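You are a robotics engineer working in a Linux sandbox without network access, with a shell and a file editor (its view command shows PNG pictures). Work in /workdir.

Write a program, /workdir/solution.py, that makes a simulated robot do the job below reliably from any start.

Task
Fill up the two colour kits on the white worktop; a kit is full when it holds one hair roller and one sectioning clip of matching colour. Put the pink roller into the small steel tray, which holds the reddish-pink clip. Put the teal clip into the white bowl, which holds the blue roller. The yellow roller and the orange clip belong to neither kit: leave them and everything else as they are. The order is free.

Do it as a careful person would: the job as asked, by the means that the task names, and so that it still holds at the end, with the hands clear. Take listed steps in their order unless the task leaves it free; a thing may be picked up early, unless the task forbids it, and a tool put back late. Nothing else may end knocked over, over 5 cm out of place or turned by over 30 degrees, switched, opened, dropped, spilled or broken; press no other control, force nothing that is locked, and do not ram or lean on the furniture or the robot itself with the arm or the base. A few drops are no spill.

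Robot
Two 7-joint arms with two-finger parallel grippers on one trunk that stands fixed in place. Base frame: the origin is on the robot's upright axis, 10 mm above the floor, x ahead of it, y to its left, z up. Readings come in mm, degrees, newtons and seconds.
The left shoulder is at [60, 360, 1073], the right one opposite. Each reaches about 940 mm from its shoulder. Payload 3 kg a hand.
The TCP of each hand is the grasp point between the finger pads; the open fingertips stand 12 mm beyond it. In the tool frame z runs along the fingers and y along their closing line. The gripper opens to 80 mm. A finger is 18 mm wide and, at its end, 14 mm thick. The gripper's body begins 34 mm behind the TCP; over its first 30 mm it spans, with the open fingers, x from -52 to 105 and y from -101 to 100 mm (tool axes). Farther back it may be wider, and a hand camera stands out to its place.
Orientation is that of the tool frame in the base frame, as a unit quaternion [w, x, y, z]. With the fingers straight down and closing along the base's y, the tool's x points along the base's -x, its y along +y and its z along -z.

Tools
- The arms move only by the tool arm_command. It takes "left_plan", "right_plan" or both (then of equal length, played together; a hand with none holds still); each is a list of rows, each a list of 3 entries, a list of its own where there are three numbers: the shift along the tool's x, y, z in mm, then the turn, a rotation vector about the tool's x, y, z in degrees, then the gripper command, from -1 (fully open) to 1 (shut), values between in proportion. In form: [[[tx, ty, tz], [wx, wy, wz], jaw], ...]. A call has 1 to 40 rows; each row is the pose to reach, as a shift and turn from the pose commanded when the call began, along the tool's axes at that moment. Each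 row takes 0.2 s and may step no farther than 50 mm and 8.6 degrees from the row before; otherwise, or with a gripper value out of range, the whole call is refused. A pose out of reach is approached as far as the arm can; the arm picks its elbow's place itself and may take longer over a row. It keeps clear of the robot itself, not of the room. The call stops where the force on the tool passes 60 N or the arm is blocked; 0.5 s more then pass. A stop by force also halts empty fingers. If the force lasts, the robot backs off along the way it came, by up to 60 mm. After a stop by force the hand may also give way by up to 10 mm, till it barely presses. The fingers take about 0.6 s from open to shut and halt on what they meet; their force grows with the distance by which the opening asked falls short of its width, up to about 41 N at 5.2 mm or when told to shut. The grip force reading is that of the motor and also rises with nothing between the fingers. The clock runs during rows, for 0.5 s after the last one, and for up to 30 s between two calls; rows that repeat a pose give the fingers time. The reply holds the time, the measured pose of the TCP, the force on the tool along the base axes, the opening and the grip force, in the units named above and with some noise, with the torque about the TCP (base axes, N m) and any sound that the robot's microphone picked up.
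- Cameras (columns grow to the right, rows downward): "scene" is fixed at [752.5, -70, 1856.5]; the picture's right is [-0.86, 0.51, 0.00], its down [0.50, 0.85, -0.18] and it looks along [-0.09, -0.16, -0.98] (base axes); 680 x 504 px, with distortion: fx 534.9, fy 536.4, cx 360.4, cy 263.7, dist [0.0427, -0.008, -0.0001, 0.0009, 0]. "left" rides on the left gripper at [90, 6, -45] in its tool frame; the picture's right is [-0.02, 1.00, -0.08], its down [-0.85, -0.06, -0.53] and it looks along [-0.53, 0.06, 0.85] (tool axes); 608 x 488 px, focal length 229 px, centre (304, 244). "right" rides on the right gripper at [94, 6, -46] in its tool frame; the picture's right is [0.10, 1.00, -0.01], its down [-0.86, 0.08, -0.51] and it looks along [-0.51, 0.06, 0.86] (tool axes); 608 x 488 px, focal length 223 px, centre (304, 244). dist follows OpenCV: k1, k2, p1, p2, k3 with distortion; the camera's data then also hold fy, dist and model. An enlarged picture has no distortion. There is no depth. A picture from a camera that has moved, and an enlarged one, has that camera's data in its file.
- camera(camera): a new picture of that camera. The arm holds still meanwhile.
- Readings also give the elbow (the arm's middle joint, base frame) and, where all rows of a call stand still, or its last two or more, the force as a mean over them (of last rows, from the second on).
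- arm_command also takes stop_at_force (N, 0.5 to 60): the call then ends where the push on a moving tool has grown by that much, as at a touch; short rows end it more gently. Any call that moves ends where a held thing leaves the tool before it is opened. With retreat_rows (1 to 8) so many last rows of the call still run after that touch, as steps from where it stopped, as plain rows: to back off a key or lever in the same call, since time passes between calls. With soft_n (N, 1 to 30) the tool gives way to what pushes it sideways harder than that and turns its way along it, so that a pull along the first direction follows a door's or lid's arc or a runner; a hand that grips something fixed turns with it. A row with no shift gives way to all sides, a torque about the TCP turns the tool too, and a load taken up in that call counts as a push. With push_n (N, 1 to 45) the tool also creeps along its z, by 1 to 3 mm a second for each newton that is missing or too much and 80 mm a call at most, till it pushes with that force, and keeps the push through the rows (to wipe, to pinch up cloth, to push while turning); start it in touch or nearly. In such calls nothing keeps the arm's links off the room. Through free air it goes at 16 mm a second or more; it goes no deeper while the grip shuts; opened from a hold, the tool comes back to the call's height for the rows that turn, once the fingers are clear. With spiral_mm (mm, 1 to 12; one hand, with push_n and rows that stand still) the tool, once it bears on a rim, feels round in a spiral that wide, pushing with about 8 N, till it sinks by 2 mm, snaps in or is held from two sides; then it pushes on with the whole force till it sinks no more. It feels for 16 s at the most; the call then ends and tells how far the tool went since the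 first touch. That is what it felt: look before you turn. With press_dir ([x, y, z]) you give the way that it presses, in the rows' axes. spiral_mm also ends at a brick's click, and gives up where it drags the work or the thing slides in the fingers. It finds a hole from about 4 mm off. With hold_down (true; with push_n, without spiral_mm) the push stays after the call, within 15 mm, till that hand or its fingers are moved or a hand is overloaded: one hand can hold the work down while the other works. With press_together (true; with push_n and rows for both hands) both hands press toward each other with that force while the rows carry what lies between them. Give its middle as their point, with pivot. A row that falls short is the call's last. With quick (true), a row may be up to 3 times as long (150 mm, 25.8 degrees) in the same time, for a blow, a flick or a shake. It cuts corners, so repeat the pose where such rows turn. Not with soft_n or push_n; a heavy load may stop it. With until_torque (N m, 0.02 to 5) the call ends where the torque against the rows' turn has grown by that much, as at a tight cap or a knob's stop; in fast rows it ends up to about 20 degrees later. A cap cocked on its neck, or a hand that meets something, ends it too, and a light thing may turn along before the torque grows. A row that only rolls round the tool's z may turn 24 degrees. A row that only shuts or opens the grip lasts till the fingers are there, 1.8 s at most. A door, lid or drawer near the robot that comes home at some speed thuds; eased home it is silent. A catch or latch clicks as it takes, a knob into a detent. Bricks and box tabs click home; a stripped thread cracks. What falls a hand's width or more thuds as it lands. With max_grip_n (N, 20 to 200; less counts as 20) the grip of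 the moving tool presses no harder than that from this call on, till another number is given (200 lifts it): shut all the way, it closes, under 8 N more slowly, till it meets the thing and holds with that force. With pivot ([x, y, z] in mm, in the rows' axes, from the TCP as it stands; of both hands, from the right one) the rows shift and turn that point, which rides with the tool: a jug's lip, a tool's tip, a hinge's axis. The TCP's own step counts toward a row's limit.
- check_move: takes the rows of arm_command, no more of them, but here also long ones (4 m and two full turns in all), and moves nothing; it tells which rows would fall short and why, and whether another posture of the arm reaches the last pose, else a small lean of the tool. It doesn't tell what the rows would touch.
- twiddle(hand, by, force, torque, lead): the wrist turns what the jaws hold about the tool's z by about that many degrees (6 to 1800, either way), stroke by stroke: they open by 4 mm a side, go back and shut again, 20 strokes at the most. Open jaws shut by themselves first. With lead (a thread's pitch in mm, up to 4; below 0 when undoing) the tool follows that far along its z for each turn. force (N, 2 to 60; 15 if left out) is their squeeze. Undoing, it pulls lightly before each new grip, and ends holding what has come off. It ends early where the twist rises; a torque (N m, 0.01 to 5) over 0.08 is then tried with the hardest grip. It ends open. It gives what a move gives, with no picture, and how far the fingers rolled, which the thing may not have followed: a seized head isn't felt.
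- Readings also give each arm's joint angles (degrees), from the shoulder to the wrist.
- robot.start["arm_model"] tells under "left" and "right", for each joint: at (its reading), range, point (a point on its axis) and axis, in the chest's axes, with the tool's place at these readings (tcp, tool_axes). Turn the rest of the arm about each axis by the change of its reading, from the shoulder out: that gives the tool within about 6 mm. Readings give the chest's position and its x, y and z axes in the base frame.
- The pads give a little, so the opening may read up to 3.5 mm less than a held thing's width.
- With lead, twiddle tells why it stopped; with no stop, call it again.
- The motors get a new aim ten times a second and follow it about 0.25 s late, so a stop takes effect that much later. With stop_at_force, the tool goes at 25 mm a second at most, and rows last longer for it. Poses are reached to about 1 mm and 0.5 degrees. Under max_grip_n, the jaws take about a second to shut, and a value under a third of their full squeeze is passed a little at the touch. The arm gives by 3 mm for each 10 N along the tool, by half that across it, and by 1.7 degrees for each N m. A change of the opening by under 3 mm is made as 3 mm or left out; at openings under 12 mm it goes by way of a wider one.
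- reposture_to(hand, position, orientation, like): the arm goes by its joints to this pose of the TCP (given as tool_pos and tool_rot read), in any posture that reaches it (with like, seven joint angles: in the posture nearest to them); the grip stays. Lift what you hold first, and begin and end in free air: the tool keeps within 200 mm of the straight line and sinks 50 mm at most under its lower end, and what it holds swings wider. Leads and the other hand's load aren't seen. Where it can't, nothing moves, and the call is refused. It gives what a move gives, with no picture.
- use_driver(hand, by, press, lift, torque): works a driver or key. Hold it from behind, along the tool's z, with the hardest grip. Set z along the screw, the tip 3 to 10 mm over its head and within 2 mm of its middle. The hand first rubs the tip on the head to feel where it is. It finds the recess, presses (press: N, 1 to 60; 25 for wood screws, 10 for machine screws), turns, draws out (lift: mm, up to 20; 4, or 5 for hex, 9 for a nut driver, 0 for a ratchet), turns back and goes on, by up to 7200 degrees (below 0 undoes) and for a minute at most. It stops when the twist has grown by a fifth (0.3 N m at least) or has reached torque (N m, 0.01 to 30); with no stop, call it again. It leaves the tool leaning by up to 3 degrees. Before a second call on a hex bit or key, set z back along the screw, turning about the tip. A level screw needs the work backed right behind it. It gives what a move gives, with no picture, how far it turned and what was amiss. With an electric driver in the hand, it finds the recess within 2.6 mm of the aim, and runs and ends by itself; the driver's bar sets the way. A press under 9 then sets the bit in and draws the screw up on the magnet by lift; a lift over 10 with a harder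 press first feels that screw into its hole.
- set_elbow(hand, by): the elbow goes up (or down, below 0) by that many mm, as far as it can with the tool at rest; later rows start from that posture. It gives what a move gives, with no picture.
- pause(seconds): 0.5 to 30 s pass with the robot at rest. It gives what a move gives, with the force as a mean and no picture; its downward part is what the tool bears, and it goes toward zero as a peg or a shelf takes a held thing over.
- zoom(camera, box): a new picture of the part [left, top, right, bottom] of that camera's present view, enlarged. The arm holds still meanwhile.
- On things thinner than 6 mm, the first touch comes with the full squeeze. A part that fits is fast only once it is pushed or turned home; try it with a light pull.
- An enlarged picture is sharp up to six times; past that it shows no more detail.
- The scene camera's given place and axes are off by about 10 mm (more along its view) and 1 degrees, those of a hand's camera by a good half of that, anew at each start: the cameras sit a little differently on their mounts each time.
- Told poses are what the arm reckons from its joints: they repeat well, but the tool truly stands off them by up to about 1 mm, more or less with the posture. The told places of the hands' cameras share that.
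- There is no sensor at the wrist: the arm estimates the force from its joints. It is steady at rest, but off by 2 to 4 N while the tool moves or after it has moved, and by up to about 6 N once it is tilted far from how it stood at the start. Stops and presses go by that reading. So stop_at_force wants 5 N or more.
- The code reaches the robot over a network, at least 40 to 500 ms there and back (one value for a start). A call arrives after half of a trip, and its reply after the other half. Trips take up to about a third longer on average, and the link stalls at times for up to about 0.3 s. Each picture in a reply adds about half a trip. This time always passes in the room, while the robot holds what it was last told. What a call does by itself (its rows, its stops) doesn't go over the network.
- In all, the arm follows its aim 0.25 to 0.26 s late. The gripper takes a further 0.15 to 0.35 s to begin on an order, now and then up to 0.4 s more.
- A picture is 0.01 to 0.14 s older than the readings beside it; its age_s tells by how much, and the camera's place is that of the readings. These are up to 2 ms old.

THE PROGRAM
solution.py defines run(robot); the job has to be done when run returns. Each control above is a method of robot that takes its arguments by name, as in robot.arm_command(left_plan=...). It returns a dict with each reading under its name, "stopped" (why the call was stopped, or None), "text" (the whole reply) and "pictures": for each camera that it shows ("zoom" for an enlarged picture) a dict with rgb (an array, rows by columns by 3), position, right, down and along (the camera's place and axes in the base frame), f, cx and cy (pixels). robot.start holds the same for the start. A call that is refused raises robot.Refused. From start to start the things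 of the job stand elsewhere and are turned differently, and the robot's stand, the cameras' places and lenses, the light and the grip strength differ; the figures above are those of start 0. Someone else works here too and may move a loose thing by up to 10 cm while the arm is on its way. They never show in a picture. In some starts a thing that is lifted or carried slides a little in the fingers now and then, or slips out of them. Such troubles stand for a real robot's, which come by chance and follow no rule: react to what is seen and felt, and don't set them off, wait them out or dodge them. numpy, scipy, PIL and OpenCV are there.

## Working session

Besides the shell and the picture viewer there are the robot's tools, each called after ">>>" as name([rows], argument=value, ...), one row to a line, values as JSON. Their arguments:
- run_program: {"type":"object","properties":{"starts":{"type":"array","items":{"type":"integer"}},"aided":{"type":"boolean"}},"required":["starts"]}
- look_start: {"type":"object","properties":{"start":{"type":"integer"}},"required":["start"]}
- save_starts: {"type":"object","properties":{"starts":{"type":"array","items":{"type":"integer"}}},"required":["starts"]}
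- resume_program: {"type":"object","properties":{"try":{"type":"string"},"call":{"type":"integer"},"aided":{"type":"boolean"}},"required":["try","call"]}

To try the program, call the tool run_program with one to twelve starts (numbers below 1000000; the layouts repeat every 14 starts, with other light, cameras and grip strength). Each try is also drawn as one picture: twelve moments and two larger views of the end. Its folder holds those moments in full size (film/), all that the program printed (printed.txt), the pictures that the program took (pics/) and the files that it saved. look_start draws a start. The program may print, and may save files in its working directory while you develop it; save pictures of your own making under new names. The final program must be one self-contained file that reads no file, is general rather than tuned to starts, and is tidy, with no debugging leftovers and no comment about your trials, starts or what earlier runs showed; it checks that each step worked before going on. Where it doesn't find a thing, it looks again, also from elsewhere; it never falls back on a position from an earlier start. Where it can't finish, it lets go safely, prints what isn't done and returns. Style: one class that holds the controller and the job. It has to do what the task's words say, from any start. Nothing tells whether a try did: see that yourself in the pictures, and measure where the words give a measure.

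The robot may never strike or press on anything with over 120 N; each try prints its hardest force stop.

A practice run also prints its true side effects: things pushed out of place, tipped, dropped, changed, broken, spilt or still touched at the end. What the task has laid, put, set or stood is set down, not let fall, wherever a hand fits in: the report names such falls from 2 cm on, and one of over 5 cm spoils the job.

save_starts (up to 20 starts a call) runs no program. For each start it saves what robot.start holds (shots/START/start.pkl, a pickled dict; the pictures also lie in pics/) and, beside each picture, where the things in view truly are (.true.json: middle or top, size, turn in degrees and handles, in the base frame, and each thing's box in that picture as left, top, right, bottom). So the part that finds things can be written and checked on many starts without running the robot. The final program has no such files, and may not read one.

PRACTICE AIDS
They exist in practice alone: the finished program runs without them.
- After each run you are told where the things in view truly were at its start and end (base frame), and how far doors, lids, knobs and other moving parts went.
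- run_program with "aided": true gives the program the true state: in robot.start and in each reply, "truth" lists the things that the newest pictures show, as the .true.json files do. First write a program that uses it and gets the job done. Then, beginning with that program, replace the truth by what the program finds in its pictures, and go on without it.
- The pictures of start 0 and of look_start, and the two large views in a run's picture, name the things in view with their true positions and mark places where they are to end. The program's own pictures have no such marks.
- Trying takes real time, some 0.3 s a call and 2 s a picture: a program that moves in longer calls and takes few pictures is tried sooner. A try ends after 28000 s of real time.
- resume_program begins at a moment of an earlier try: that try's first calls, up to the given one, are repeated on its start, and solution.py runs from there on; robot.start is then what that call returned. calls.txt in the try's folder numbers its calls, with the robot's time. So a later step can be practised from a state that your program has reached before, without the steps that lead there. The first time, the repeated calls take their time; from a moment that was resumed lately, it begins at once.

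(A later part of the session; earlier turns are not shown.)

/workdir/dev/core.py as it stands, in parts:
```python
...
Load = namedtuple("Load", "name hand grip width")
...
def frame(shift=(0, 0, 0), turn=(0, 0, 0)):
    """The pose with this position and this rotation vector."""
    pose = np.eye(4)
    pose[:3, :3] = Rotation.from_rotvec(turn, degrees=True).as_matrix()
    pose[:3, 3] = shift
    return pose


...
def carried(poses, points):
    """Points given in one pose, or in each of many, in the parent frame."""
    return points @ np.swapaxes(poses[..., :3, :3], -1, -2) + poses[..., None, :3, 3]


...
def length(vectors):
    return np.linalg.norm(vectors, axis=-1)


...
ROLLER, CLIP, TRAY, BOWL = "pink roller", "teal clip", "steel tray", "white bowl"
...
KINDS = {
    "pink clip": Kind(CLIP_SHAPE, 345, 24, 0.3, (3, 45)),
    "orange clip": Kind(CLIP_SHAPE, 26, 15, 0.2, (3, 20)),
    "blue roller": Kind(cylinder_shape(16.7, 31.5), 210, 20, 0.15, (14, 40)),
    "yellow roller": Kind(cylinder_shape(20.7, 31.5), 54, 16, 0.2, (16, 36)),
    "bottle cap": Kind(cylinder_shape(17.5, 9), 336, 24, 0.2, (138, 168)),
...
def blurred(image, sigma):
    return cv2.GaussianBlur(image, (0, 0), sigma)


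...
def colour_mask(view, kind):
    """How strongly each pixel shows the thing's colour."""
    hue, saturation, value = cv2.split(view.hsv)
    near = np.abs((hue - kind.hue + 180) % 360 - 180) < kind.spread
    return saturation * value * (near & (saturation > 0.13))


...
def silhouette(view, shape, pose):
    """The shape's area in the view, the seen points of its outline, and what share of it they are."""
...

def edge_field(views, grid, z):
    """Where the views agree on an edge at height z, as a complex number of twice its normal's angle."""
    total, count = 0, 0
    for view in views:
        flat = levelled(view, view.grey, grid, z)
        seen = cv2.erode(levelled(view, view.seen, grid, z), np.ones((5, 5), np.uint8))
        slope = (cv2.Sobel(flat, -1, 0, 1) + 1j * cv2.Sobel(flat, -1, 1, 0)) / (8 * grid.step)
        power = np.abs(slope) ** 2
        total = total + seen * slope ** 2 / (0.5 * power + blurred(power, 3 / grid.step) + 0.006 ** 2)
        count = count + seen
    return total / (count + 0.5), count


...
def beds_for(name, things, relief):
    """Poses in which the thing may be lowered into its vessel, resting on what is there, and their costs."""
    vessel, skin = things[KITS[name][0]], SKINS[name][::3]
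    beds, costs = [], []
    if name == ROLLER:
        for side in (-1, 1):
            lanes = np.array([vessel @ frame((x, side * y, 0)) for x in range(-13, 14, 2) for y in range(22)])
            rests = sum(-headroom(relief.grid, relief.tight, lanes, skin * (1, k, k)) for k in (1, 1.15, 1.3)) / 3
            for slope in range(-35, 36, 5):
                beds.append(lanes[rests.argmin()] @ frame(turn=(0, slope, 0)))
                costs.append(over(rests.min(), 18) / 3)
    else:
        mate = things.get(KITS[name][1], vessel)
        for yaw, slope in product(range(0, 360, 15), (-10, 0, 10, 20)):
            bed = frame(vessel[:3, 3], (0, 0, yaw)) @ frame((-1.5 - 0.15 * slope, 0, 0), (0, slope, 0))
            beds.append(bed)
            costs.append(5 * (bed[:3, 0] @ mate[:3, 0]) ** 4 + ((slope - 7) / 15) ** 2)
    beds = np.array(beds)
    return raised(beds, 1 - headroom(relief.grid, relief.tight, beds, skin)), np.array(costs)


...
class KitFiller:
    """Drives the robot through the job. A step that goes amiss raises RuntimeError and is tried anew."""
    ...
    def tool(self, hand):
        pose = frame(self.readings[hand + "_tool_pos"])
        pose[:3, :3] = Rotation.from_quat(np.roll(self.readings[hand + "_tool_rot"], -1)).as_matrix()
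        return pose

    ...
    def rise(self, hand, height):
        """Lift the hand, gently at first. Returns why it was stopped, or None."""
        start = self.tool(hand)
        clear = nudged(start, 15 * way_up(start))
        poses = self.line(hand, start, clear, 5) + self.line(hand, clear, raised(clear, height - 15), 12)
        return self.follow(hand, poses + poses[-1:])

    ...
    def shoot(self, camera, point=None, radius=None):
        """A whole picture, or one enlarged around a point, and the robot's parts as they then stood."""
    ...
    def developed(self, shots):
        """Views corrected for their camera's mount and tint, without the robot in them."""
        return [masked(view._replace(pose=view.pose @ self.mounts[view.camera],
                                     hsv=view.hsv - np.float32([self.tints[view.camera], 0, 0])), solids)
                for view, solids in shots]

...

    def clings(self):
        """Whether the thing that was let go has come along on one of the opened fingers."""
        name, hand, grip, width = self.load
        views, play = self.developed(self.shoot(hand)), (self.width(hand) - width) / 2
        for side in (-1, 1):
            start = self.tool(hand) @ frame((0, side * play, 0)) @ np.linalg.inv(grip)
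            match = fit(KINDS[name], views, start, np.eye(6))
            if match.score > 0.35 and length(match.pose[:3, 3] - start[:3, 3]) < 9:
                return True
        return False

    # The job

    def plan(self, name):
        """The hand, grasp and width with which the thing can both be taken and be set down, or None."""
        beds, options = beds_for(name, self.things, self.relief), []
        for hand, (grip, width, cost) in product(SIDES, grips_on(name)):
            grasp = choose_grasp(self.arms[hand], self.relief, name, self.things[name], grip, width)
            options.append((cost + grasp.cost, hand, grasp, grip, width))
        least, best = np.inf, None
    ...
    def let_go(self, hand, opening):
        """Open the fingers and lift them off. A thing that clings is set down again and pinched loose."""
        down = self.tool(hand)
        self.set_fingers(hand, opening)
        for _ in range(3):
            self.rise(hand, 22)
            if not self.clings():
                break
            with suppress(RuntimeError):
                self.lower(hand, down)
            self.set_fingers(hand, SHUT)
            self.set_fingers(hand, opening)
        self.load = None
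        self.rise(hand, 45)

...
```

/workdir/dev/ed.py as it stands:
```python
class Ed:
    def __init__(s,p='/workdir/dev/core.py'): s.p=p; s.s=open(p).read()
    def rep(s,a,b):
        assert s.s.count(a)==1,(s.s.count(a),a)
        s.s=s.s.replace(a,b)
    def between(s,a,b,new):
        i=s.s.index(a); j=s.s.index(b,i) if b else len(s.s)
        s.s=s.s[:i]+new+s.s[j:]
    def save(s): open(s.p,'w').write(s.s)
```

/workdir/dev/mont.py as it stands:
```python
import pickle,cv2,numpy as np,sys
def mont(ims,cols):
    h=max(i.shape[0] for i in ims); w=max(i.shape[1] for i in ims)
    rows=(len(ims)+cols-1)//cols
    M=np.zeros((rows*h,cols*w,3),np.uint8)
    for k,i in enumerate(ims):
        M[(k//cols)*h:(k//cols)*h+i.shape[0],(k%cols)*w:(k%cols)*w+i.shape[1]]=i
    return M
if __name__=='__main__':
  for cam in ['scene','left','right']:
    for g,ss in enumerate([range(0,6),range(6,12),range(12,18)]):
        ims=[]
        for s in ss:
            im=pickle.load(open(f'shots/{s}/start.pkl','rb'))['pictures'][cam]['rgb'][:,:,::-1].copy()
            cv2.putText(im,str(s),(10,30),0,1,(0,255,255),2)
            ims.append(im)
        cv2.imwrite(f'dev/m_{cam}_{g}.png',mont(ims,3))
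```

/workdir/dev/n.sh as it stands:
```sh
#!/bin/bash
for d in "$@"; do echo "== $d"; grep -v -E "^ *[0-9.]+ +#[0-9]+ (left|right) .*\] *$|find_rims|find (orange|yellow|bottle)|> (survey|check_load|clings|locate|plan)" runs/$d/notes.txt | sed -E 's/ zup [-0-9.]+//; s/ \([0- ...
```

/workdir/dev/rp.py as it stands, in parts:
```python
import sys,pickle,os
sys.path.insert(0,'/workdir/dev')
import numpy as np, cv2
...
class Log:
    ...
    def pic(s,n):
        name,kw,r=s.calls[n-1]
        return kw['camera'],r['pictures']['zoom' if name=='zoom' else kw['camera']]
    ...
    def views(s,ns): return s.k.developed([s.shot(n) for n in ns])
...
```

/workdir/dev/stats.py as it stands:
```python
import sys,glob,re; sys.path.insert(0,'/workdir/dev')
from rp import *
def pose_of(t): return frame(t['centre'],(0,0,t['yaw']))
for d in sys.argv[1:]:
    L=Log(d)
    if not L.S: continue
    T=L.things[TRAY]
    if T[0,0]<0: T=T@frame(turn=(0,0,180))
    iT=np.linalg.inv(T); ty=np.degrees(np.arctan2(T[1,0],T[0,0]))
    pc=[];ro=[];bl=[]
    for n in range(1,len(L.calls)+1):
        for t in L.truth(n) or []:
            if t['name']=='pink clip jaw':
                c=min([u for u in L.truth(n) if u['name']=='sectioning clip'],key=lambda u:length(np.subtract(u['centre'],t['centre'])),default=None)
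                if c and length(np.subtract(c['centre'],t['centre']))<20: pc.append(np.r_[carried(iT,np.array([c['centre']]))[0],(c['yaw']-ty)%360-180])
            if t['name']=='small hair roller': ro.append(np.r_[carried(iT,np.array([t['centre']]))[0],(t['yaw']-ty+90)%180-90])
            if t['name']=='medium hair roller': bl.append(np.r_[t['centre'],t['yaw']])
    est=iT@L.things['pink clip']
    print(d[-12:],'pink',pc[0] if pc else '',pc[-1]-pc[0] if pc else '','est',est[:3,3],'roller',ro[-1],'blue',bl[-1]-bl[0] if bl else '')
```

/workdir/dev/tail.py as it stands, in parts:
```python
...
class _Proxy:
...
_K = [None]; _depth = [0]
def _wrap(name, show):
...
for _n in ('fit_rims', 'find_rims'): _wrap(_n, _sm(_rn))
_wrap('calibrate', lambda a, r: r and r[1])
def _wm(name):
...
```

>>> run_program(starts=[6,7,10,12,13], aided=true)

```text
start 6: the program ran to its end; ended at 252 s after 141 calls; force stops 0; side effects: none; picture: runs/013_start6/film.png
truly, at the start (base frame, mm): small hair roller middle [633.0, -260.0, 941.0], turned -131.0 degrees; pin tray middle [746.0, -90.0, 919.0], turned 178.0 degrees; sectioning clip middle [603.0, -33.0, 916.0], turned -78.0 degrees; tint bowl middle [715.0, 54.0, 940.0], turned -168.0 degrees; sectioning clip middle [589.0, -217.0, 916.0], turned -179.0 degrees; orange clip jaw middle [587.0, -206.0, 916.0], turned to -0.0 degrees (shut 0.0, open 32.0); lid middle [765.0, 295.0, 1062.0], turned -111.0 degrees; tint bowl middle [641.0, 190.0, 940.0], turned -179.0 degrees; developer bottle middle [765.0, 295.0, 988.0], turned -111.0 degrees; tint brush middle [590.0, 390.0, 912.0], turned 170.0 degrees; medium hair roller middle [715.0, 54.0, 931.0], turned -168.0 degrees; teal clip jaw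 middle [592.0, -36.0, 916.0], turned to -0.0 degrees (shut 0.0, open 32.0); hair grip middle [739.0, -116.0, 914.0], turned 178.0 degrees; sectioning clip middle [765.0, -99.0, 930.0], turned 180.0 degrees; hair grip middle [751.0, -104.0, 914.0], turned 173.0 degrees; kitchen scale tare button middle [634.0, 462.0, 928.0], slid to -0.0 (shut 0.0, open 2.0)
truly, at the end (base frame, mm): small hair roller middle [750.0, -68.0, 929.0], turned -2.0 degrees; pin tray middle [746.0, -90.0, 919.0], turned 178.0 degrees; sectioning clip middle [722.0, 57.0, 955.0], turned -90.0 degrees; tint bowl middle [715.0, 54.0, 940.0], turned -168.0 degrees; kitchen scale tare button middle [634.0, 462.0, 928.0], slid to -0.0 (shut 0.0, open 2.0); tint brush middle [590.0, 390.0, 912.0], turned 170.0 degrees; sectioning clip middle [589.0, -217.0, 916.0], turned -179.0 degrees; orange clip jaw middle [587.0, -206.0, 916.0], turned to -0.0 degrees (shut 0.0, open 32.0); lid middle [765.0, 295.0, 1062.0], turned -111.0 degrees; tint bowl middle [641.0, 190.0, 940.0], turned -179.0 degrees; kitchen scale middle [720.0, 517.0, 918.0], turned -90.0 degrees; developer bottle middle [765.0, 295.0, 988.0], turned -111.0 degrees
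truly, parts that move: orange clip jaw turns from 0 (shut) to 32 (open) degrees: -0 at the start, -0 to -0 on the way, -0 at the end; teal clip jaw turns from 0 (shut) to 32 (open) degrees: -0 at the start, -0 to -0 on the way, -0 at the end; kitchen scale tare button slides from 0 (shut) to 2 (open) mm: -0 at the start, -0 to -0 on the way, -0 at the end; pink clip jaw turns from 0 (shut) to 32 (open) degrees: -0 at the start, -0 to -0 on the way, -0 at the end

start 7: the program ran to its end; ended at 268 s after 149 calls; force stops 0; side effects: none; picture: runs/013_start7/film.png
truly, at the start (base frame, mm): small hair roller middle [621.0, -12.0, 920.0], turned -168.0 degrees; pin tray middle [808.0, -85.0, 916.0], turned -158.0 degrees; sectioning clip middle [602.0, -106.0, 913.0], turned -78.0 degrees; tint bowl middle [827.0, 60.0, 937.0], turned 168.0 degrees; tint bowl middle [717.0, 206.0, 937.0], turned -176.0 degrees; tint brush middle [648.0, 332.0, 909.0], turned -155.0 degrees; lid middle [854.0, 303.0, 1059.0], turned -112.0 degrees; teal clip jaw middle [591.0, -110.0, 913.0], turned to -0.0 degrees (shut 0.0, open 32.0); developer bottle middle [854.0, 303.0, 985.0], turned -112.0 degrees; sectioning clip middle [690.0, -204.0, 913.0], turned -176.0 degrees; orange clip jaw middle [688.0, -193.0, 913.0], turned to -0.0 degrees (shut 0.0, open 32.0); kitchen scale tare button middle [649.0, 536.0, 925.0], slid to -0.0 (shut 0.0, open 2.0); medium hair roller middle [827.0, 60.0, 928.0], turned 168.0 degrees; kitchen scale middle [751.0, 538.0, 915.0], turned -121.0 degrees
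truly, at the end (base frame, mm): small hair roller middle [810.0, -62.0, 925.0], turned 20.0 degrees; pin tray middle [808.0, -85.0, 916.0], turned -158.0 degrees; sectioning clip middle [834.0, 63.0, 952.0], turned -91.0 degrees; tint bowl middle [827.0, 60.0, 937.0], turned 168.0 degrees; kitchen scale tare button middle [649.0, 536.0, 925.0], slid to -0.0 (shut 0.0, open 2.0); tint brush middle [648.0, 332.0, 909.0], turned -155.0 degrees
truly, parts that move: teal clip jaw turns from 0 (shut) to 32 (open) degrees: -0 at the start, -0 to -0 on the way, -0 at the end; orange clip jaw turns from 0 (shut) to 32 (open) degrees: -0 at the start, -0 to -0 on the way, -0 at the end; kitchen scale tare button slides from 0 (shut) to 2 (open) mm: -0 at the start, -0 to -0 on the way, -0 at the end; pink clip jaw turns from 0 (shut) to 32 (open) degrees: -0 at the start, -0 to -0 on the way, -0 at the end

start 10: the program ran to its end; ended at 273 s after 156 calls; force stops 0; side effects: none; picture: runs/013_start10/film.png
truly, at the start (base frame, mm): small hair roller middle [574.0, -350.0, 933.0], turned -58.0 degrees; pin tray middle [850.0, -193.0, 929.0], turned 172.0 degrees; sectioning clip middle [582.0, -245.0, 926.0], turned 111.0 degrees; tint bowl middle [844.0, -48.0, 949.0], turned 174.0 degrees; teal clip jaw middle [592.0, -240.0, 926.0], turned to -0.0 degrees (shut 0.0, open 32.0); sectioning clip middle [686.0, -287.0, 926.0], turned 177.0 degrees; orange clip jaw middle [686.0, -275.0, 926.0], turned to -0.0 degrees (shut 0.0, open 32.0)
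truly, at the end (base frame, mm): small hair roller middle [886.0, -165.0, 945.0], turned -4.0 degrees; pin tray middle [860.0, -183.0, 929.0], turned 174.0 degrees; sectioning clip middle [853.0, -50.0, 964.0], turned -134.0 degrees; tint bowl middle [844.0, -48.0, 949.0], turned 174.0 degrees; kitchen scale tare button middle [677.0, 383.0, 938.0], slid to -0.0 (shut 0.0, open 2.0); sectioning clip middle [686.0, -287.0, 926.0], turned 177.0 degrees; orange clip jaw middle [686.0, -275.0, 926.0], turned to -0.0 degrees (shut 0.0, open 32.0); kitchen scale middle [756.0, 449.0, 928.0], turned -83.0 degrees
truly, parts that move: teal clip jaw turns from 0 (shut) to 32 (open) degrees: -0 at the start, -0 to -0 on the way, -0 at the end; orange clip jaw turns from 0 (shut) to 32 (open) degrees: -0 at the start, -0 to -0 on the way, -0 at the end; kitchen scale tare button slides from 0 (shut) to 2 (open) mm: -0 at the start, -0 to -0 on the way, -0 at the end; pink clip jaw turns from 0 (shut) to 32 (open) degrees: -0 at the start, -0 to -0 on the way, -0 at the end

start 12: the program ran to its end; ended at 249 s after 155 calls; force stops 0; side effects: none; picture: runs/013_start12/film.png
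truly, at the start (base frame, mm): small hair roller middle [571.0, -51.0, 946.0], turned 161.0 degrees; pin tray middle [846.0, -68.0, 924.0], turned 177.0 degrees; sectioning clip middle [614.0, 295.0, 921.0], turned -7.0 degrees; tint bowl middle [841.0, 92.0, 945.0], turned 171.0 degrees; lid middle [896.0, 314.0, 1067.0], turned -146.0 degrees; tint bowl middle [745.0, 247.0, 945.0], turned -177.0 degrees; teal clip jaw middle [614.0, 284.0, 921.0], turned to -0.0 degrees (shut 0.0, open 32.0); sectioning clip middle [706.0, -162.0, 921.0], turned -177.0 degrees; orange clip jaw middle [704.0, -151.0, 921.0], turned to -0.0 degrees (shut 0.0, open 32.0); developer bottle middle [896.0, 314.0, 993.0], turned -146.0 degrees; tint brush middle [747.0, 379.0, 917.0], turned -164.0 degrees; kitchen scale tare button middle [744.0, 493.0, 934.0], slid to -0.0 (shut 0.0, open 2.0); medium hair roller middle [841.0, 92.0, 936.0], turned 171.0 degrees; hair grip middle [838.0, -93.0, 919.0], turned 177.0 degrees; sectioning clip middle [865.0, -78.0, 935.0], turned 176.0 degrees; hair grip middle [840.0, -68.0, 919.0], turned -178.0 degrees
truly, at the end (base frame, mm): small hair roller middle [844.0, -49.0, 933.0], turned -7.0 degrees; pin tray middle [846.0, -68.0, 924.0], turned 177.0 degrees; sectioning clip middle [838.0, 97.0, 960.0], turned 46.0 degrees; tint bowl middle [841.0, 92.0, 945.0], turned 171.0 degrees; kitchen scale tare button middle [744.0, 493.0, 934.0], slid to -0.0 (shut 0.0, open 2.0)
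truly, parts that move: teal clip jaw turns from 0 (shut) to 32 (open) degrees: -0 at the start, -0 to -0 on the way, -0 at the end; orange clip jaw turns from 0 (shut) to 32 (open) degrees: -0 at the start, -0 to -0 on the way, -0 at the end; kitchen scale tare button slides from 0 (shut) to 2 (open) mm: -0 at the start, -0 to -0 on the way, -0 at the end; pink clip jaw turns from 0 (shut) to 32 (open) degrees: -0 at the start, -0 to -0 on the way, -0 at the end

start 13: the program ran to its end; ended at 229 s after 143 calls; force stops 0; side effects: none; picture: runs/013_start13/film.png
truly, at the start (base frame, mm): small hair roller middle [682.0, -296.0, 920.0], turned 68.0 degrees; pin tray middle [779.0, -128.0, 915.0], turned 166.0 degrees; sectioning clip middle [649.0, -72.0, 911.0], turned 175.0 degrees; tint bowl middle [807.0, 8.0, 935.0], turned 162.0 degrees; sectioning clip middle [642.0, -237.0, 911.0], turned 179.0 degrees; orange clip jaw middle [641.0, -225.0, 911.0], turned to -0.0 degrees (shut 0.0, open 32.0); teal clip jaw middle [649.0, -60.0, 911.0], turned to -0.0 degrees (shut 0.0, open 32.0); hair grip middle [766.0, -152.0, 910.0], turned 166.0 degrees; hair grip middle [781.0, -142.0, 910.0], turned 161.0 degrees; hair grip middle [772.0, -127.0, 910.0], turned 171.0 degrees; sectioning clip middle [795.0, -142.0, 925.0], turned 166.0 degrees; pink clip jaw middle [797.0, -130.0, 925.0], turned to -0.0 degrees (shut 0.0, open 32.0); hair grip middle [786.0, -116.0, 910.0], turned 165.0 degrees; hair grip middle [779.0, -102.0, 910.0], turned 161.0 degrees
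truly, at the end (base frame, mm): small hair roller middle [793.0, -110.0, 924.0], turned -15.0 degrees; pin tray middle [779.0, -128.0, 915.0], turned 166.0 degrees; sectioning clip middle [815.0, 6.0, 950.0], turned -134.0 degrees; tint bowl middle [807.0, 8.0, 935.0], turned 162.0 degrees; sectioning clip middle [642.0, -237.0, 911.0], turned 179.0 degrees; orange clip jaw middle [641.0, -225.0, 911.0], turned to -0.0 degrees (shut 0.0, open 32.0); kitchen scale middle [743.0, 506.0, 914.0], turned -110.0 degrees
truly, parts that move: orange clip jaw turns from 0 (shut) to 32 (open) degrees: -0 at the start, -0 to -0 on the way, -0 at the end; teal clip jaw turns from 0 (shut) to 32 (open) degrees: -0 at the start, -0 to -0 on the way, -0 at the end; pink clip jaw turns from 0 (shut) to 32 (open) degrees: -0 at the start, -0 to -0 on the way, -0 at the end; kitchen scale tare button slides from 0 (shut) to 2 (open) mm: -0 at the start, -0 to -0 on the way, -0 at the end
```

```bash
cd /workdir && awk '/plan right|plan left/{c++} c==1' runs/013_start10/notes.txt | sed -E 's/ zup [-0-9.]+//; s/ \([0-9.]+s\)//; s/  +/ /g' | grep -v '> \(check\|loc\|cli\)' | head -62 | cut -c1-180; grep "find pink" runs/013_start10/notes.txt
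```

```text
 47.7 plan right cost 0.1 [ 583.9 -366.7 936.6 9. 4.4 -58.7] 40
 69.6 #31 right 15 rows -> [ 583.6 -367.8 991. 9.2 4.3 -58.8] w 80.0 g 0.0 F [1.1, 0.3, -2.1] q [ 2 4 -5 125 11 56 49] 
 69.6 fit pink roller [ 573.2 -351.1 931.6] yaw 122.8 pitch -0.0 score 0.67 w 2.0 | err [-0.8 -1.1 -1.4] true yaw -58.0 tilt 0
 73.9 #35 right 4 rows -> [ 583.6 -367.9 991.2 9.2 4.3 -58.7] w 40.0 g 0.0 F [0.7, 0.2, -1.7] q [ 2 4 -5 125 11 56 49] 
 75.5 #36 right 5 rows -> [ 583. -367.4 972.1 9.1 4.9 -57.3] w 40.0 g 0.2 F [0.7, 1.7, 2.4] q [ 2 6 -5 126 11 54 47] 
 75.5 fit pink roller [ 573.1 -350.8 931.6] yaw 122.7 pitch -0.0 score 0.86 w 1.0 | err [-0.9 -0.8 -1.4] true yaw -58.0 tilt 0
 75.5 > lower right [ 583.4 -367.1 936.6 8.9 4.7 -57.2]
 78.8 #38 right 11 rows -> [ 583. -367.1 936.5 8.5 4.8 -57.3] w 40.0 g 0.1 F [0.0, 1.9, 0.9] q [ 2 9 -5 128 12 49 46] 
 81.3 #39 right 4 rows -> [ 583. -367.1 936.5 8.5 4.8 -57.3] w 26.6 g 17.6 F [0.0, 1.9, 0.9] q [ 2 9 -5 128 12 49 46] 
 83.4 #40 right 7 rows -> [ 582.8 -367.4 976.7 8.5 4.8 -57.3] w 26.6 g 17.5 F [2.6, -1.0, -0.3] q [ 2 5 -5 126 11 55 48] 
 83.4 fit pink roller [ 571.8 -349.1 973.8] yaw 122.0 pitch -0.7 score 0.98 w 1.3 | err [-1.2 1.9 0.8] true yaw -58.0 tilt 1
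 83.4 check_load 3.5379885974735488
 83.4 > put pink roller right
 88.1 #44 right 16 rows -> [ 879.7 -175.7 1020.3 1.7 -25.3 -4.9] w 26.6 g 16.8 F [2.0, 1.3, 1.6] q [13 46 1 65 -6 44 22] 
 88.1 fit pink roller [ 863.4 -172.9 1006.9] yaw 171.3 pitch -31.7 score 0.94 w 1.1 | err [-2.6 1.1 0.9] true yaw -8.0 tilt 35
 88.1 check_load 3.0869892311398637
 88.1 fit_rims steel tray [ 850. -191.7 918.9] yaw 172.6 pitch 0.0 score 0.36 w 2.0 | err [ -0. 1.3 -10.1] true yaw 172.0 tilt 0
 90.4 #48 right 4 rows -> [ 881.9 -177. 994.3 1. -28.2 -4.3] w 26.6 g 17.8 F [-0.2, -0.7, 0.1] q [14 47 -1 69 -8 37 23] 
 90.4 fit pink roller [ 866. -174.4 979.8] yaw 172.7 pitch -34.1 score 0.80 w 1.2 | err [-3. 1.6 0.8] true yaw -7.0 tilt 38
 90.4 check_load 0.7700574576189056
 90.4 > lower right [ 881.1 -176.6 969.1 0.9 -28.4 -4.1]
 93.6 #52 right 9 rows -> [ 881. -176.8 969.8 0.6 -28.3 -4.1] w 26.6 g 17.8 F [0.3, -0.4, 3.5] q [14 48 -1 70 -9 34 24] 
 95.5 #53 right 4 rows -> [ 881.2 -176.7 968.8 0.6 -28.3 -4.1] w 34.6 g 0.0 F [0.0, -0.4, 1.0] q [14 48 -1 70 -9 34 24] 
 97.1 #54 right 5 rows -> [ 880.8 -177. 990.8 0.6 -28.3 -4.1] w 34.6 g 0.0 F [1.3, 0.6, -1.0] q [14 47 -1 70 -8 36 23] 
 97.1 fit pink roller [ 864.7 -177.9 974.4] yaw 172.3 pitch -34.3 score 0.41 w 0.6 | err [-13.3 -0.9 28.4] true yaw -7.0 tilt 16
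 97.1 clings True
 97.1 > lower right [ 881. -176.8 969.8 0.6 -28.3 -4.1]
 99.6 #56 right 8 rows -> [ 881.1 -176.9 970.4 0.5 -28.3 -4.3] w 34.6 g 0.1 F [0.7, -0.5, 1.7] q [14 48 -1 70 -9 34 24] 
 102.7 #57 right 4 rows -> [ 881.7 -176.2 973.5 0.7 -28.4 -4.1] w 0.0 g 6.5 F [0.9, 0.2, 5.6] q [14 48 -1 70 -9 34 23] 
 104.9 #58 right 4 rows -> [ 881.6 -176.2 973.8 0.7 -28.4 -4.1] w 34.9 g 0.1 F [1.9, -0.6, 1.2] q [14 48 -1 70 -9 34 24] 
 106.6 #59 right 5 rows -> [ 880.9 -177.5 991.7 0.7 -28.4 -4.1] w 34.9 g 0.1 F [2.2, -0.5, 1.7] q [14 46 -1 70 -8 36 23] 
 106.6 fit pink roller [ 865.3 -178.5 976. ] yaw 172.0 pitch -34.6 score 0.46 w 0.5 | err [-18.7 -0.5 31. ] true yaw -6.0 tilt 18
 106.6 clings True
 106.6 > lower right [ 881. -176.8 969.8 0.6 -28.3 -4.1]
 109.1 #61 right 8 rows -> [ 881.1 -176.8 970.1 0.7 -28.4 -4.1] w 34.9 g 0.0 F [1.6, -2.1, 0.8] q [14 48 -1 70 -9 34 23] 
 112.4 #62 right 4 rows -> [ 881.2 -176.9 972. 0.7 -28.3 -4.1] w 0.0 g 8.1 F [0.7, 2.0, 3.3] q [14 48 -1 70 -8 34 23] 
 114.5 #63 right 4 rows -> [ 880.8 -176.6 971.2 0.7 -28.3 -4.3] w 34.9 g 0.2 F [1.1, 2.4, 3.9] q [14 48 -1 70 -8 34 23] 
 116.3 #64 right 6 rows -> [ 881.2 -177.4 991.8 0.7 -28.3 -4.1] w 34.9 g 0.0 F [1.6, -0.3, 1.0] q [14 47 -1 70 -8 36 23] 
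 116.3 fit pink roller [ 864.1 -178.3 972.9] yaw 172.7 pitch -35.1 score 0.13 w 0.6 | err [-23.9 -25.3 27.9] true yaw -5.0 tilt 16
 116.3 fit pink roller [ 864.5 -165.9 976.4] yaw 170.9 pitch -33.7 score 0.40 w 0.6 | err [-23.5 -12.9 31.4] true yaw -5.0 tilt 16
 116.3 clings True
 116.3 > lower right [ 881. -176.8 969.8 0.6 -28.3 -4.1]
 118.8 #66 right 8 rows -> [ 881.4 -177. 971.6 0.3 -28.5 -4. ] w 34.9 g 0.6 F [2.8, 0.0, 4.5] q [14 48 -2 70 -9 34 24] 
 122.0 #67 right 4 rows -> [ 880.8 -176.7 972. 0.5 -28.3 -4.1] w 0.3 g 0.2 F [2.5, 1.6, 6.1] q [14 48 -1 70 -9 34 24] 
 124.3 #68 right 4 rows -> [ 880.6 -176.8 972.1 0.5 -28.2 -4.3] w 35.2 g 0.0 F [0.3, 0.6, 1.0] q [14 48 -1 70 -9 34 24] 
 126.3 #69 right 7 rows -> [ 880.8 -177.4 1015.1 0.5 -28.2 -4.3] w 35.2 g 0.0 F [0.0, 0.2, -0.9] q [14 45 -1 68 -8 39 23] 
 126.3 > survey
 130.2 #70 right 16 rows -> [ 400.3 -430.6 1179.8 10.8 -16.5 35.2] w 35.2 g 0.1 F [1.7, 0.2, 0.2] q [ -3 -49 -12 148 5 66 -49] 
 133.5 #75 right 8 rows -> [ 589.9 -229.4 1168.9 -0. -11.6 10. ] w 80.0 g 0.1 F [0.6, 1.4, 0.5] q [ -3 -10 16 118 0 60 4] 
 135.8 #77 right 7 rows -> [ 620.1 -90. 1139.6 0.1 8.2 -25.1] w 80.0 g 0.1 F [-0.2, 1.7, -0.9] q [ 6 18 22 85 -3 86 53] 
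 140.3 #79 right 18 rows -> [ 639.3 -120. 1170.8 -10.1 -10.3 90.1] w 80.0 g 0.0 F [-0.3, 1.0, 1.5] q [ 0 10 29 94 -19 74 -57] 
 144.2 #81 right 15 rows -> [ 650.5 -60.9 1150.1 0.2 -31.9 180. ] w 80.0 g 0.1 F [0.2, 0.3, 1.5] q [ -3 5 33 110 -28 40 -133] 
 146.7 #83 right 8 rows -> [ 600. -199.3 1130. 0.1 -28.1 134.9] w 80.0 g 0.0 F [1.2, 1.9, 2.8] q [ -12 -13 29 132 -3 32 -115] 
 150.8 #85 right 16 rows -> [ 399.4 -430.1 1181.5 10.7 -15.8 34.9] w 80.0 g 0.1 F [-0.5, 1.7, 0.1] q [-30 -48 8 147 23 71 -64] 
 152.6 #86 reposture_to right [399.5, -429.9, 1181.4] [7.4, -50.9, -19.8, 147.9, -2.9, 66.6, -41.6] None
 155.3 #88 left 8 rows -> [ 589.1 229.2 1169.6 0.1 -12. -10.3] w 80.0 g 0.0 F [0.3, -0.8, 0.2] q [ -3 -10 16 119 0 60 3] 
 157.6 #90 left 7 rows -> [ 620.3 90.8 1139.6 0.2 8. 25. ] w 80.0 g 0.2 F [-0.5, 0.1, -1.1] q [ 6 18 23 85 -3 86 53] 
 162.1 #92 left 18 rows -> [ 640.2 119.6 1170.5 9.9 -10.1 -90.2] w 80.0 g 0.1 F [0.0, -0.5, -1.0] q [ -1 10 30 94 -19 74 -57] 
 165.9 #94 left 15 rows -> [ 649.7 59.9 1150.2 -0.1 -32.2 -179.6] w 80.0 g 0.1 F [0.8, 0.3, 0.4] q [ -3 5 33 111 -29 40 -132] 
 168.4 #96 left 8 rows -> [ 600.1 200.4 1130.5 -0. -28. -134.9] w 80.0 g 0.1 F [0.2, -0.7, 0.2] q [ -12 -13 29 132 -4 33 -115] 
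 172.5 #98 left 16 rows -> [ 401. 430. 1181.4 -10.8 -15.8 -35.2] w 80.0 g 0.1 F [-0.1, -0.8, 0.3] q [-29 -47 7 147 22 71 -64] 
 174.4 #99 reposture_to left [400.9, 429.8, 1181.7] [7.5, -50.5, -19.8, 147.7, -2.7, 66.6, -41.7] None
  47.7 find pink clip [ 867.4 -198.1  942.6] yaw 172.5 pitch -8.3 zup 0.98 score 0.72 w 9.4 | err [181.1  83.1  16.6] true yaw 177.0 tilt 1 (1.6s)
  47.7 find pink roller [ 574.1 -350.4  933.2] yaw 121.3 pitch -0.1 zup 1.00 score 0.86 w 9.3 | err [ 0.1 -0.4  0.2] true yaw -58.0 tilt 0 (1.0s)
 174.4 find pink clip [ 870.  -187.8  942.3] yaw 175.9 pitch -7.6 zup 0.98 score 0.54 w 9.1 | err [183.7  93.4  16.3] true yaw 177.0 tilt 1 (1.9s)
 174.4 find pink roller [ 885.9 -164.7  946.8] yaw -5.7 pitch 15.5 zup 0.96 score 0.64 w 5.4 | err [-0.1  0.3  1.8] true yaw -4.0 tilt 16 (1.4s)
 273.3 find pink clip [ 869.8 -187.8  942.4] yaw 176.0 pitch -7.9 zup 0.98 score 0.54 w 9.1 | err [  20.9 -141.8  -21.6] true yaw -134.0 tilt 1 (1.9s)
 273.3 find pink roller [ 886.2 -164.5  946.2] yaw 174.7 pitch -15.3 zup 0.83 score 0.64 w 5.2 | err [0.2 0.5 1.2] true yaw -4.0 tilt 16 (1.3s)
```

View /workdir/runs/013_start10/film.png

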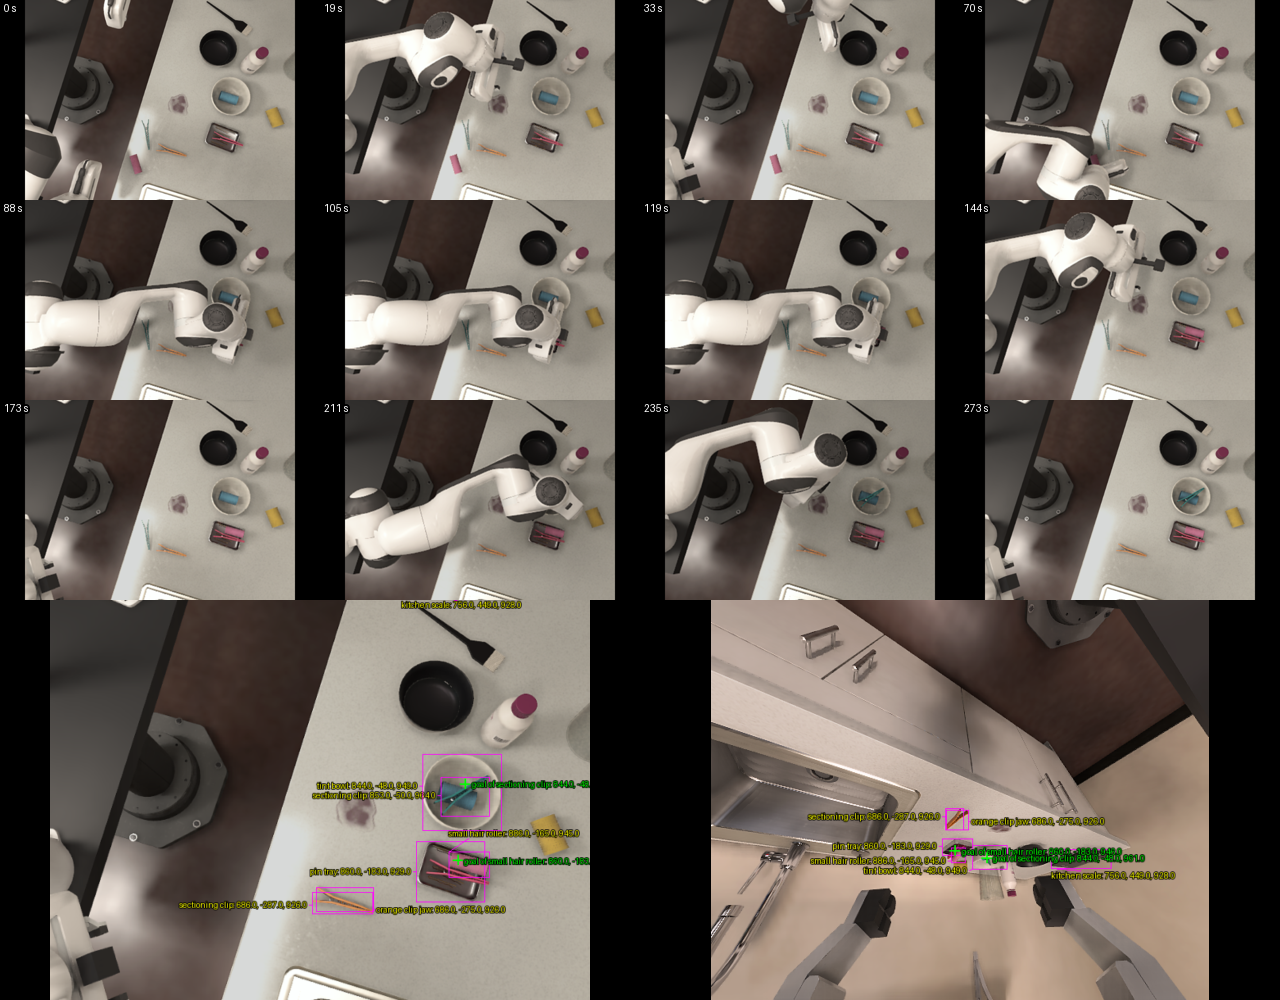

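```bash
cd /workdir && cat > /tmp/e.py <<'E'
import sys; sys.path.insert(0,'/workdir/dev')
from ed import Ed
e=Ed()
e.rep("for x in range(-13, 14, 2) for y","for x in range(-9, 10, 3) for y")
e.rep('''                beds.append(lanes[rests.argmin()] @ frame(turn=(0, slope, 0)))
''','''                heel = np.array([31.5 * np.sign(slope), 0, -9])
                beds.append(lanes[rests.argmin()] @ frame(heel, (0, slope, 0)) @ frame(-heel))
''')
e.rep('''def edge_field(views''','''def likeness(kind, before, after, poses):
    """How alike two views show the thing's colour, in the part of the first where these poses put it."""
    area = sum(silhouette(before, kind.shape, pose)[0] for pose in poses)
    area = cv2.dilate(area, np.ones((7, 7), np.uint8)) * before.seen * after.seen > 0
    masks = [colour_mask(view, kind) for view in (before, after)]
    a, b = [(blurred(mask, 1) - blurred(mask, 5))[area] for mask in masks]
    return a @ b / (length(a) * length(b) + 1e-5 * (len(a) + 1))


def edge_field(views''')
e.between("    def clings(self)","    # The job",'''    def clings(self, before):
        """Whether the thing has come along on an opened finger, so that the hand still sees it as before."""
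        name, hand, grip, width = self.load
        now, = self.developed(self.shoot(hand))
        poses = [self.tool(hand) @ frame((0, side * (self.width(hand) - width) / 2, 0)) @ np.linalg.inv(grip)
                 for side in (-1, 1)]
        return likeness(KINDS[name], now, before, poses) > 0.6

''')
e.rep('''            self.rise(hand, 22)
            if not self.clings():
''','''            before, = self.developed(self.shoot(hand))
            self.rise(hand, 22)
            if not self.clings(before):
''')
e.rep("def likeness(kind, before, after, poses):","def likeness(kind, first, second, poses):")
e.rep('''    area = sum(silhouette(before, kind.shape, pose)[0] for pose in poses)
    area = cv2.dilate(area, np.ones((7, 7), np.uint8)) * before.seen * after.seen > 0
    masks = [colour_mask(view, kind) for view in (before, after)]
''','''    area = sum(silhouette(first, kind.shape, pose)[0] for pose in poses)
    area = cv2.dilate(area, np.ones((7, 7), np.uint8)) * first.seen * second.seen > 0
    masks = [colour_mask(view, kind) for view in (first, second)]
''')
e.save()
t=Ed('/workdir/dev/tail.py')
t.rep("_wrap('calibrate'","_wrap('likeness', lambda a, r: '%.2f' % r)\n_wrap('calibrate'")
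t.save()
E
python3 /tmp/e.py; cat > dev/lk.py <<'E'
import sys,time; sys.path.insert(0,'/workdir/dev')
from rp import *
for d in sys.argv[1:]:
    L=Log(d); o=[]; prev=None
    for ev,n,load,things,_,_ in L.E:
        if ev=='locate': continue
        name,hand,grip,w=load
        own=[m for m in L.pics if m<=n+(ev=='clings') and L.pic(m)[0]==hand]
        m=own[-1]; v,=L.views([m]); tool=L.k.tool(hand); play=(L.k.width(hand)-w)/2
        if prev and prev[0]==name:
            b,=L.views([own[-2]])
            o.append('%s %s %.2f'%(name[:4],'held' if ev!='clings' else 'FREE',likeness(KINDS[name],v,b,[tool@frame((0,s*max(play,4),0))@np.linalg.inv(grip) for s in(-1,1)])))
        prev=(name,v)
    print(d[-11:],' | '.join(o))
E
python3 dev/lk.py runs/013_*; grep -h "check_load [0-9]" runs/013*/notes.txt | awk '{printf "%.1f ",$3}'; echo; python3 dev/stats.py runs/013_*
```

```text
013_start10 pink held 0.72 | pink held 0.61 | pink FREE 0.04 | pink FREE 0.91 | pink FREE -0.04 | teal held 0.70 | teal held 0.88 | teal FREE 0.03
013_start12 pink held 0.87 | pink held 0.34 | pink FREE 0.32 | teal held 0.44 | teal held 0.96 | teal FREE -0.29 | teal FREE 0.51 | teal FREE 0.92
013_start13 pink held 0.66 | pink held 0.62 | pink FREE 0.14 | teal held 0.68 | teal held 0.89 | teal FREE -0.01
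/013_start6 pink held 0.76 | pink held 0.38 | pink FREE 0.21 | teal held 0.67 | teal held 0.90 | teal FREE 0.03
/013_start7 pink held 0.20 | pink held 0.36 | pink FREE 0.18 | pink FREE 0.89 | teal held 0.64 | teal held 0.91 | teal FREE 0.12
3.5 3.1 0.8 3.1 2.4 0.8 3.8 3.2 1.6 1.2 3.7 0.7 2.7 3.2 2.1 2.8 1.0 0.5 2.4 3.1 1.6 2.6 0.8 0.9 1.9 6.3 2.9 1.3 1.5 1.1 
/013_start10 pink [19.4 -8.2 21.1  0.7] [ 1.5 11.3 -1.   3. ] est [18.  -2.4 23.7] roller [32.  32.9 26.1  3.7] blue [0. 0. 0. 0.]
/013_start12 pink [19.4 -9.7 20.  -0.9] [-0.9 -2.1  0.   5. ] est [17.7 -3.2 23.3] roller [-3.2 18.1 18.  -3.9] blue [0. 0. 0. 0.]
/013_start13 pink [19.6 -8.7 20.7  0.5] [0. 0. 0. 1.] est [18.  -2.4 23. ] roller [ 9.6 21.7 19.7 -0.5] blue [ 0. -1.  0.  0.]
s/013_start6 pink [18.7 -7.7 21.2  2. ] [0. 0. 0. 0.] est [17.3 -2.6 22.9] roller [ 2.6 22.8 20.2  0. ] blue [0. 0. 0. 0.]
s/013_start7 pink [18.9 -8.8 20.3 -0.1] [-0.4 -0.9  0.   1. ] est [17.7 -2.6 23.9] roller [10.3 20.5 18.3 -2.1] blue [0. 0. 0. 0.]
```

```bash
cd /workdir && cat > /tmp/e.py <<'E'
import sys; sys.path.insert(0,'/workdir/dev')
from ed import Ed
e=Ed()
e.between("def likeness","def edge_field",'''def likeness(kind, first, second, pose):
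    """How alike two views show the thing's colour, in the part of the first where this pose puts it."""
    area = silhouette(first, kind.shape, pose)[0] * first.seen * second.seen > 0
    masks = [colour_mask(view, kind) for view in (first, second)]
    a, b = [(blurred(mask, 1) - blurred(mask, 5))[area] for mask in masks]
    return a @ b / (length(a) * length(b) + 1e-6 * (len(a) + 1))


''')
e.rep('''        poses = [self.tool(hand) @ frame((0, side * (self.width(hand) - width) / 2, 0)) @ np.linalg.inv(grip)
                 for side in (-1, 1)]
        return likeness(KINDS[name], now, before, poses) > 0.6
''','''        pads = [self.tool(hand) @ frame((0, side * (self.width(hand) - width) / 2, 0)) for side in (-1, 1)]
        return any(likeness(KINDS[name], now, before, pad @ np.linalg.inv(grip)) > 0.65 for pad in pads)
''')
e.save()
l=Ed('/workdir/dev/lk.py')
l.rep("likeness(KINDS[name],v,b,[tool@frame((0,s*max(play,4),0))@np.linalg.inv(grip) for s in(-1,1)])","max(likeness(KINDS[name],v,b,tool@frame((0,s*play,0))@np.linalg.inv(grip)) for s in(-1,1))")
l.save()
E
python3 /tmp/e.py; python3 dev/lk.py runs/013_*
cat > dev/x_cling.py <<'E'


def run(robot):
    import pickle
    st, calls, S = pickle.load(open('/workdir/runs/007_start3/log.pkl', 'rb'))[:3]
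    now = robot.start; p = _Proxy(robot); p.start = st
    k = _K[0] = KitFiller(p); k.readings = now
    k.things, k.table, k.mounts = S[-1][:3]
    T = k.tool('left'); P = frame(carried(T, np.array([[6.4, .8, 6.2]]))[0], (0, 0, -91))
    k.load = Load(CLIP, 'left', np.linalg.inv(P) @ T, 12)
    k.let_go('left', 22)
    print(robot.camera(camera='left')['truth'][:0])
E
cat dev/core.py dev/tail.py dev/x_cling.py > solution.py
```

```text
013_start10 pink held 0.79 | pink held 0.80 | pink FREE 0.10 | pink FREE 0.93 | pink FREE -0.01 | teal held 0.77 | teal held 0.89 | teal FREE 0.03
013_start12 pink held 0.85 | pink held 0.80 | pink FREE 0.12 | teal held 0.40 | teal held 0.97 | teal FREE -0.33 | teal FREE 0.72 | teal FREE 0.93
013_start13 pink held 0.66 | pink held 0.70 | pink FREE 0.13 | teal held 0.74 | teal held 0.89 | teal FREE 0.01
/013_start6 pink held 0.73 | pink held 0.77 | pink FREE 0.07 | teal held 0.68 | teal held 0.88 | teal FREE 0.10
/013_start7 pink held 0.12 | pink held 0.52 | pink FREE 0.18 | pink FREE 0.90 | teal held 0.63 | teal held 0.92 | teal FREE 0.18
```

>>> resume_program(try="007_start3", call=103, aided=true)

```text
start 3: the program ran to its end; ended at 209 s after 21 calls; force stops 0; side effects: clip teal is still touched; picture: runs/014_start3/film.png
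truly, at the start (base frame, mm): small hair roller middle [735.0, -223.0, 923.0], turned -166.0 degrees; pin tray middle [749.0, -78.0, 920.0], turned 180.0 degrees; sectioning clip middle [585.0, -23.0, 916.0], turned -20.0 degrees; tint bowl middle [746.0, 116.0, 940.0], turned -159.0 degrees; lid middle [740.0, 324.0, 1062.0], turned -65.0 degrees; tint bowl middle [636.0, 243.0, 940.0], turned -176.0 degrees; developer bottle middle [740.0, 324.0, 989.0], turned -65.0 degrees; medium hair roller middle [746.0, 116.0, 931.0], turned -159.0 degrees; sectioning clip middle [605.0, -166.0, 916.0], turned -176.0 degrees; orange clip jaw middle [603.0, -155.0, 916.0], turned to -0.0 degrees (shut 0.0, open 32.0); measuring jug middle [900.0, 248.0, 982.0], turned 43.0 degrees; hair grip middle [743.0, -104.0, 914.0], turned 180.0 degrees; sectioning clip middle [768.0, -87.0, 930.0], turned 180.0 degrees; pink clip jaw middle [767.0, -76.0, 930.0], turned to -0.0 degrees (shut 0.0, open 32.0); hair grip middle [755.0, -91.0, 914.0], turned 175.0 degrees; teal clip jaw middle [582.0, -34.0, 916.0], turned to -0.0 degrees (shut 0.0, open 32.0)
truly, at the end (base frame, mm): small hair roller middle [757.0, -58.0, 929.0], turned 175.0 degrees; pin tray middle [749.0, -78.0, 920.0], turned 180.0 degrees; sectioning clip middle [759.0, 117.0, 1003.0], turned -90.0 degrees; tint bowl middle [746.0, 116.0, 940.0], turned -159.0 degrees; teal clip jaw middle [748.0, 115.0, 1003.0], turned to -0.0 degrees (shut 0.0, open 32.0); medium hair roller middle [746.0, 116.0, 931.0], turned -159.0 degrees; large hair roller middle [889.0, 109.0, 931.0], turned 132.0 degrees; tint bowl middle [636.0, 243.0, 940.0], turned -176.0 degrees; measuring jug middle [900.0, 248.0, 982.0],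 turned 43.0 degrees; pink clip jaw middle [767.0, -76.0, 930.0], turned to -0.0 degrees (shut 0.0, open 32.0); hair grip middle [743.0, -78.0, 914.0], turned -175.0 degrees; sectioning clip middle [768.0, -87.0, 930.0], turned 180.0 degrees; developer bottle middle [740.0, 324.0, 989.0], turned -65.0 degrees; lid middle [740.0, 324.0, 1062.0], turned -65.0 degrees; hair grip middle [755.0, -91.0, 914.0], turned 175.0 degrees; hair grip middle [743.0, -104.0, 914.0], turned 180.0 degrees
truly, parts that move: orange clip jaw turns from 0 (shut) to 32 (open) degrees: -0 at the start, -0 to -0 on the way, -0 at the end; pink clip jaw turns from 0 (shut) to 32 (open) degrees: -0 at the start, -0 to -0 on the way, -0 at the end; teal clip jaw turns from 0 (shut) to 32 (open) degrees: -0 at the start, -0 to -0 on the way, -0 at the end
[]
```

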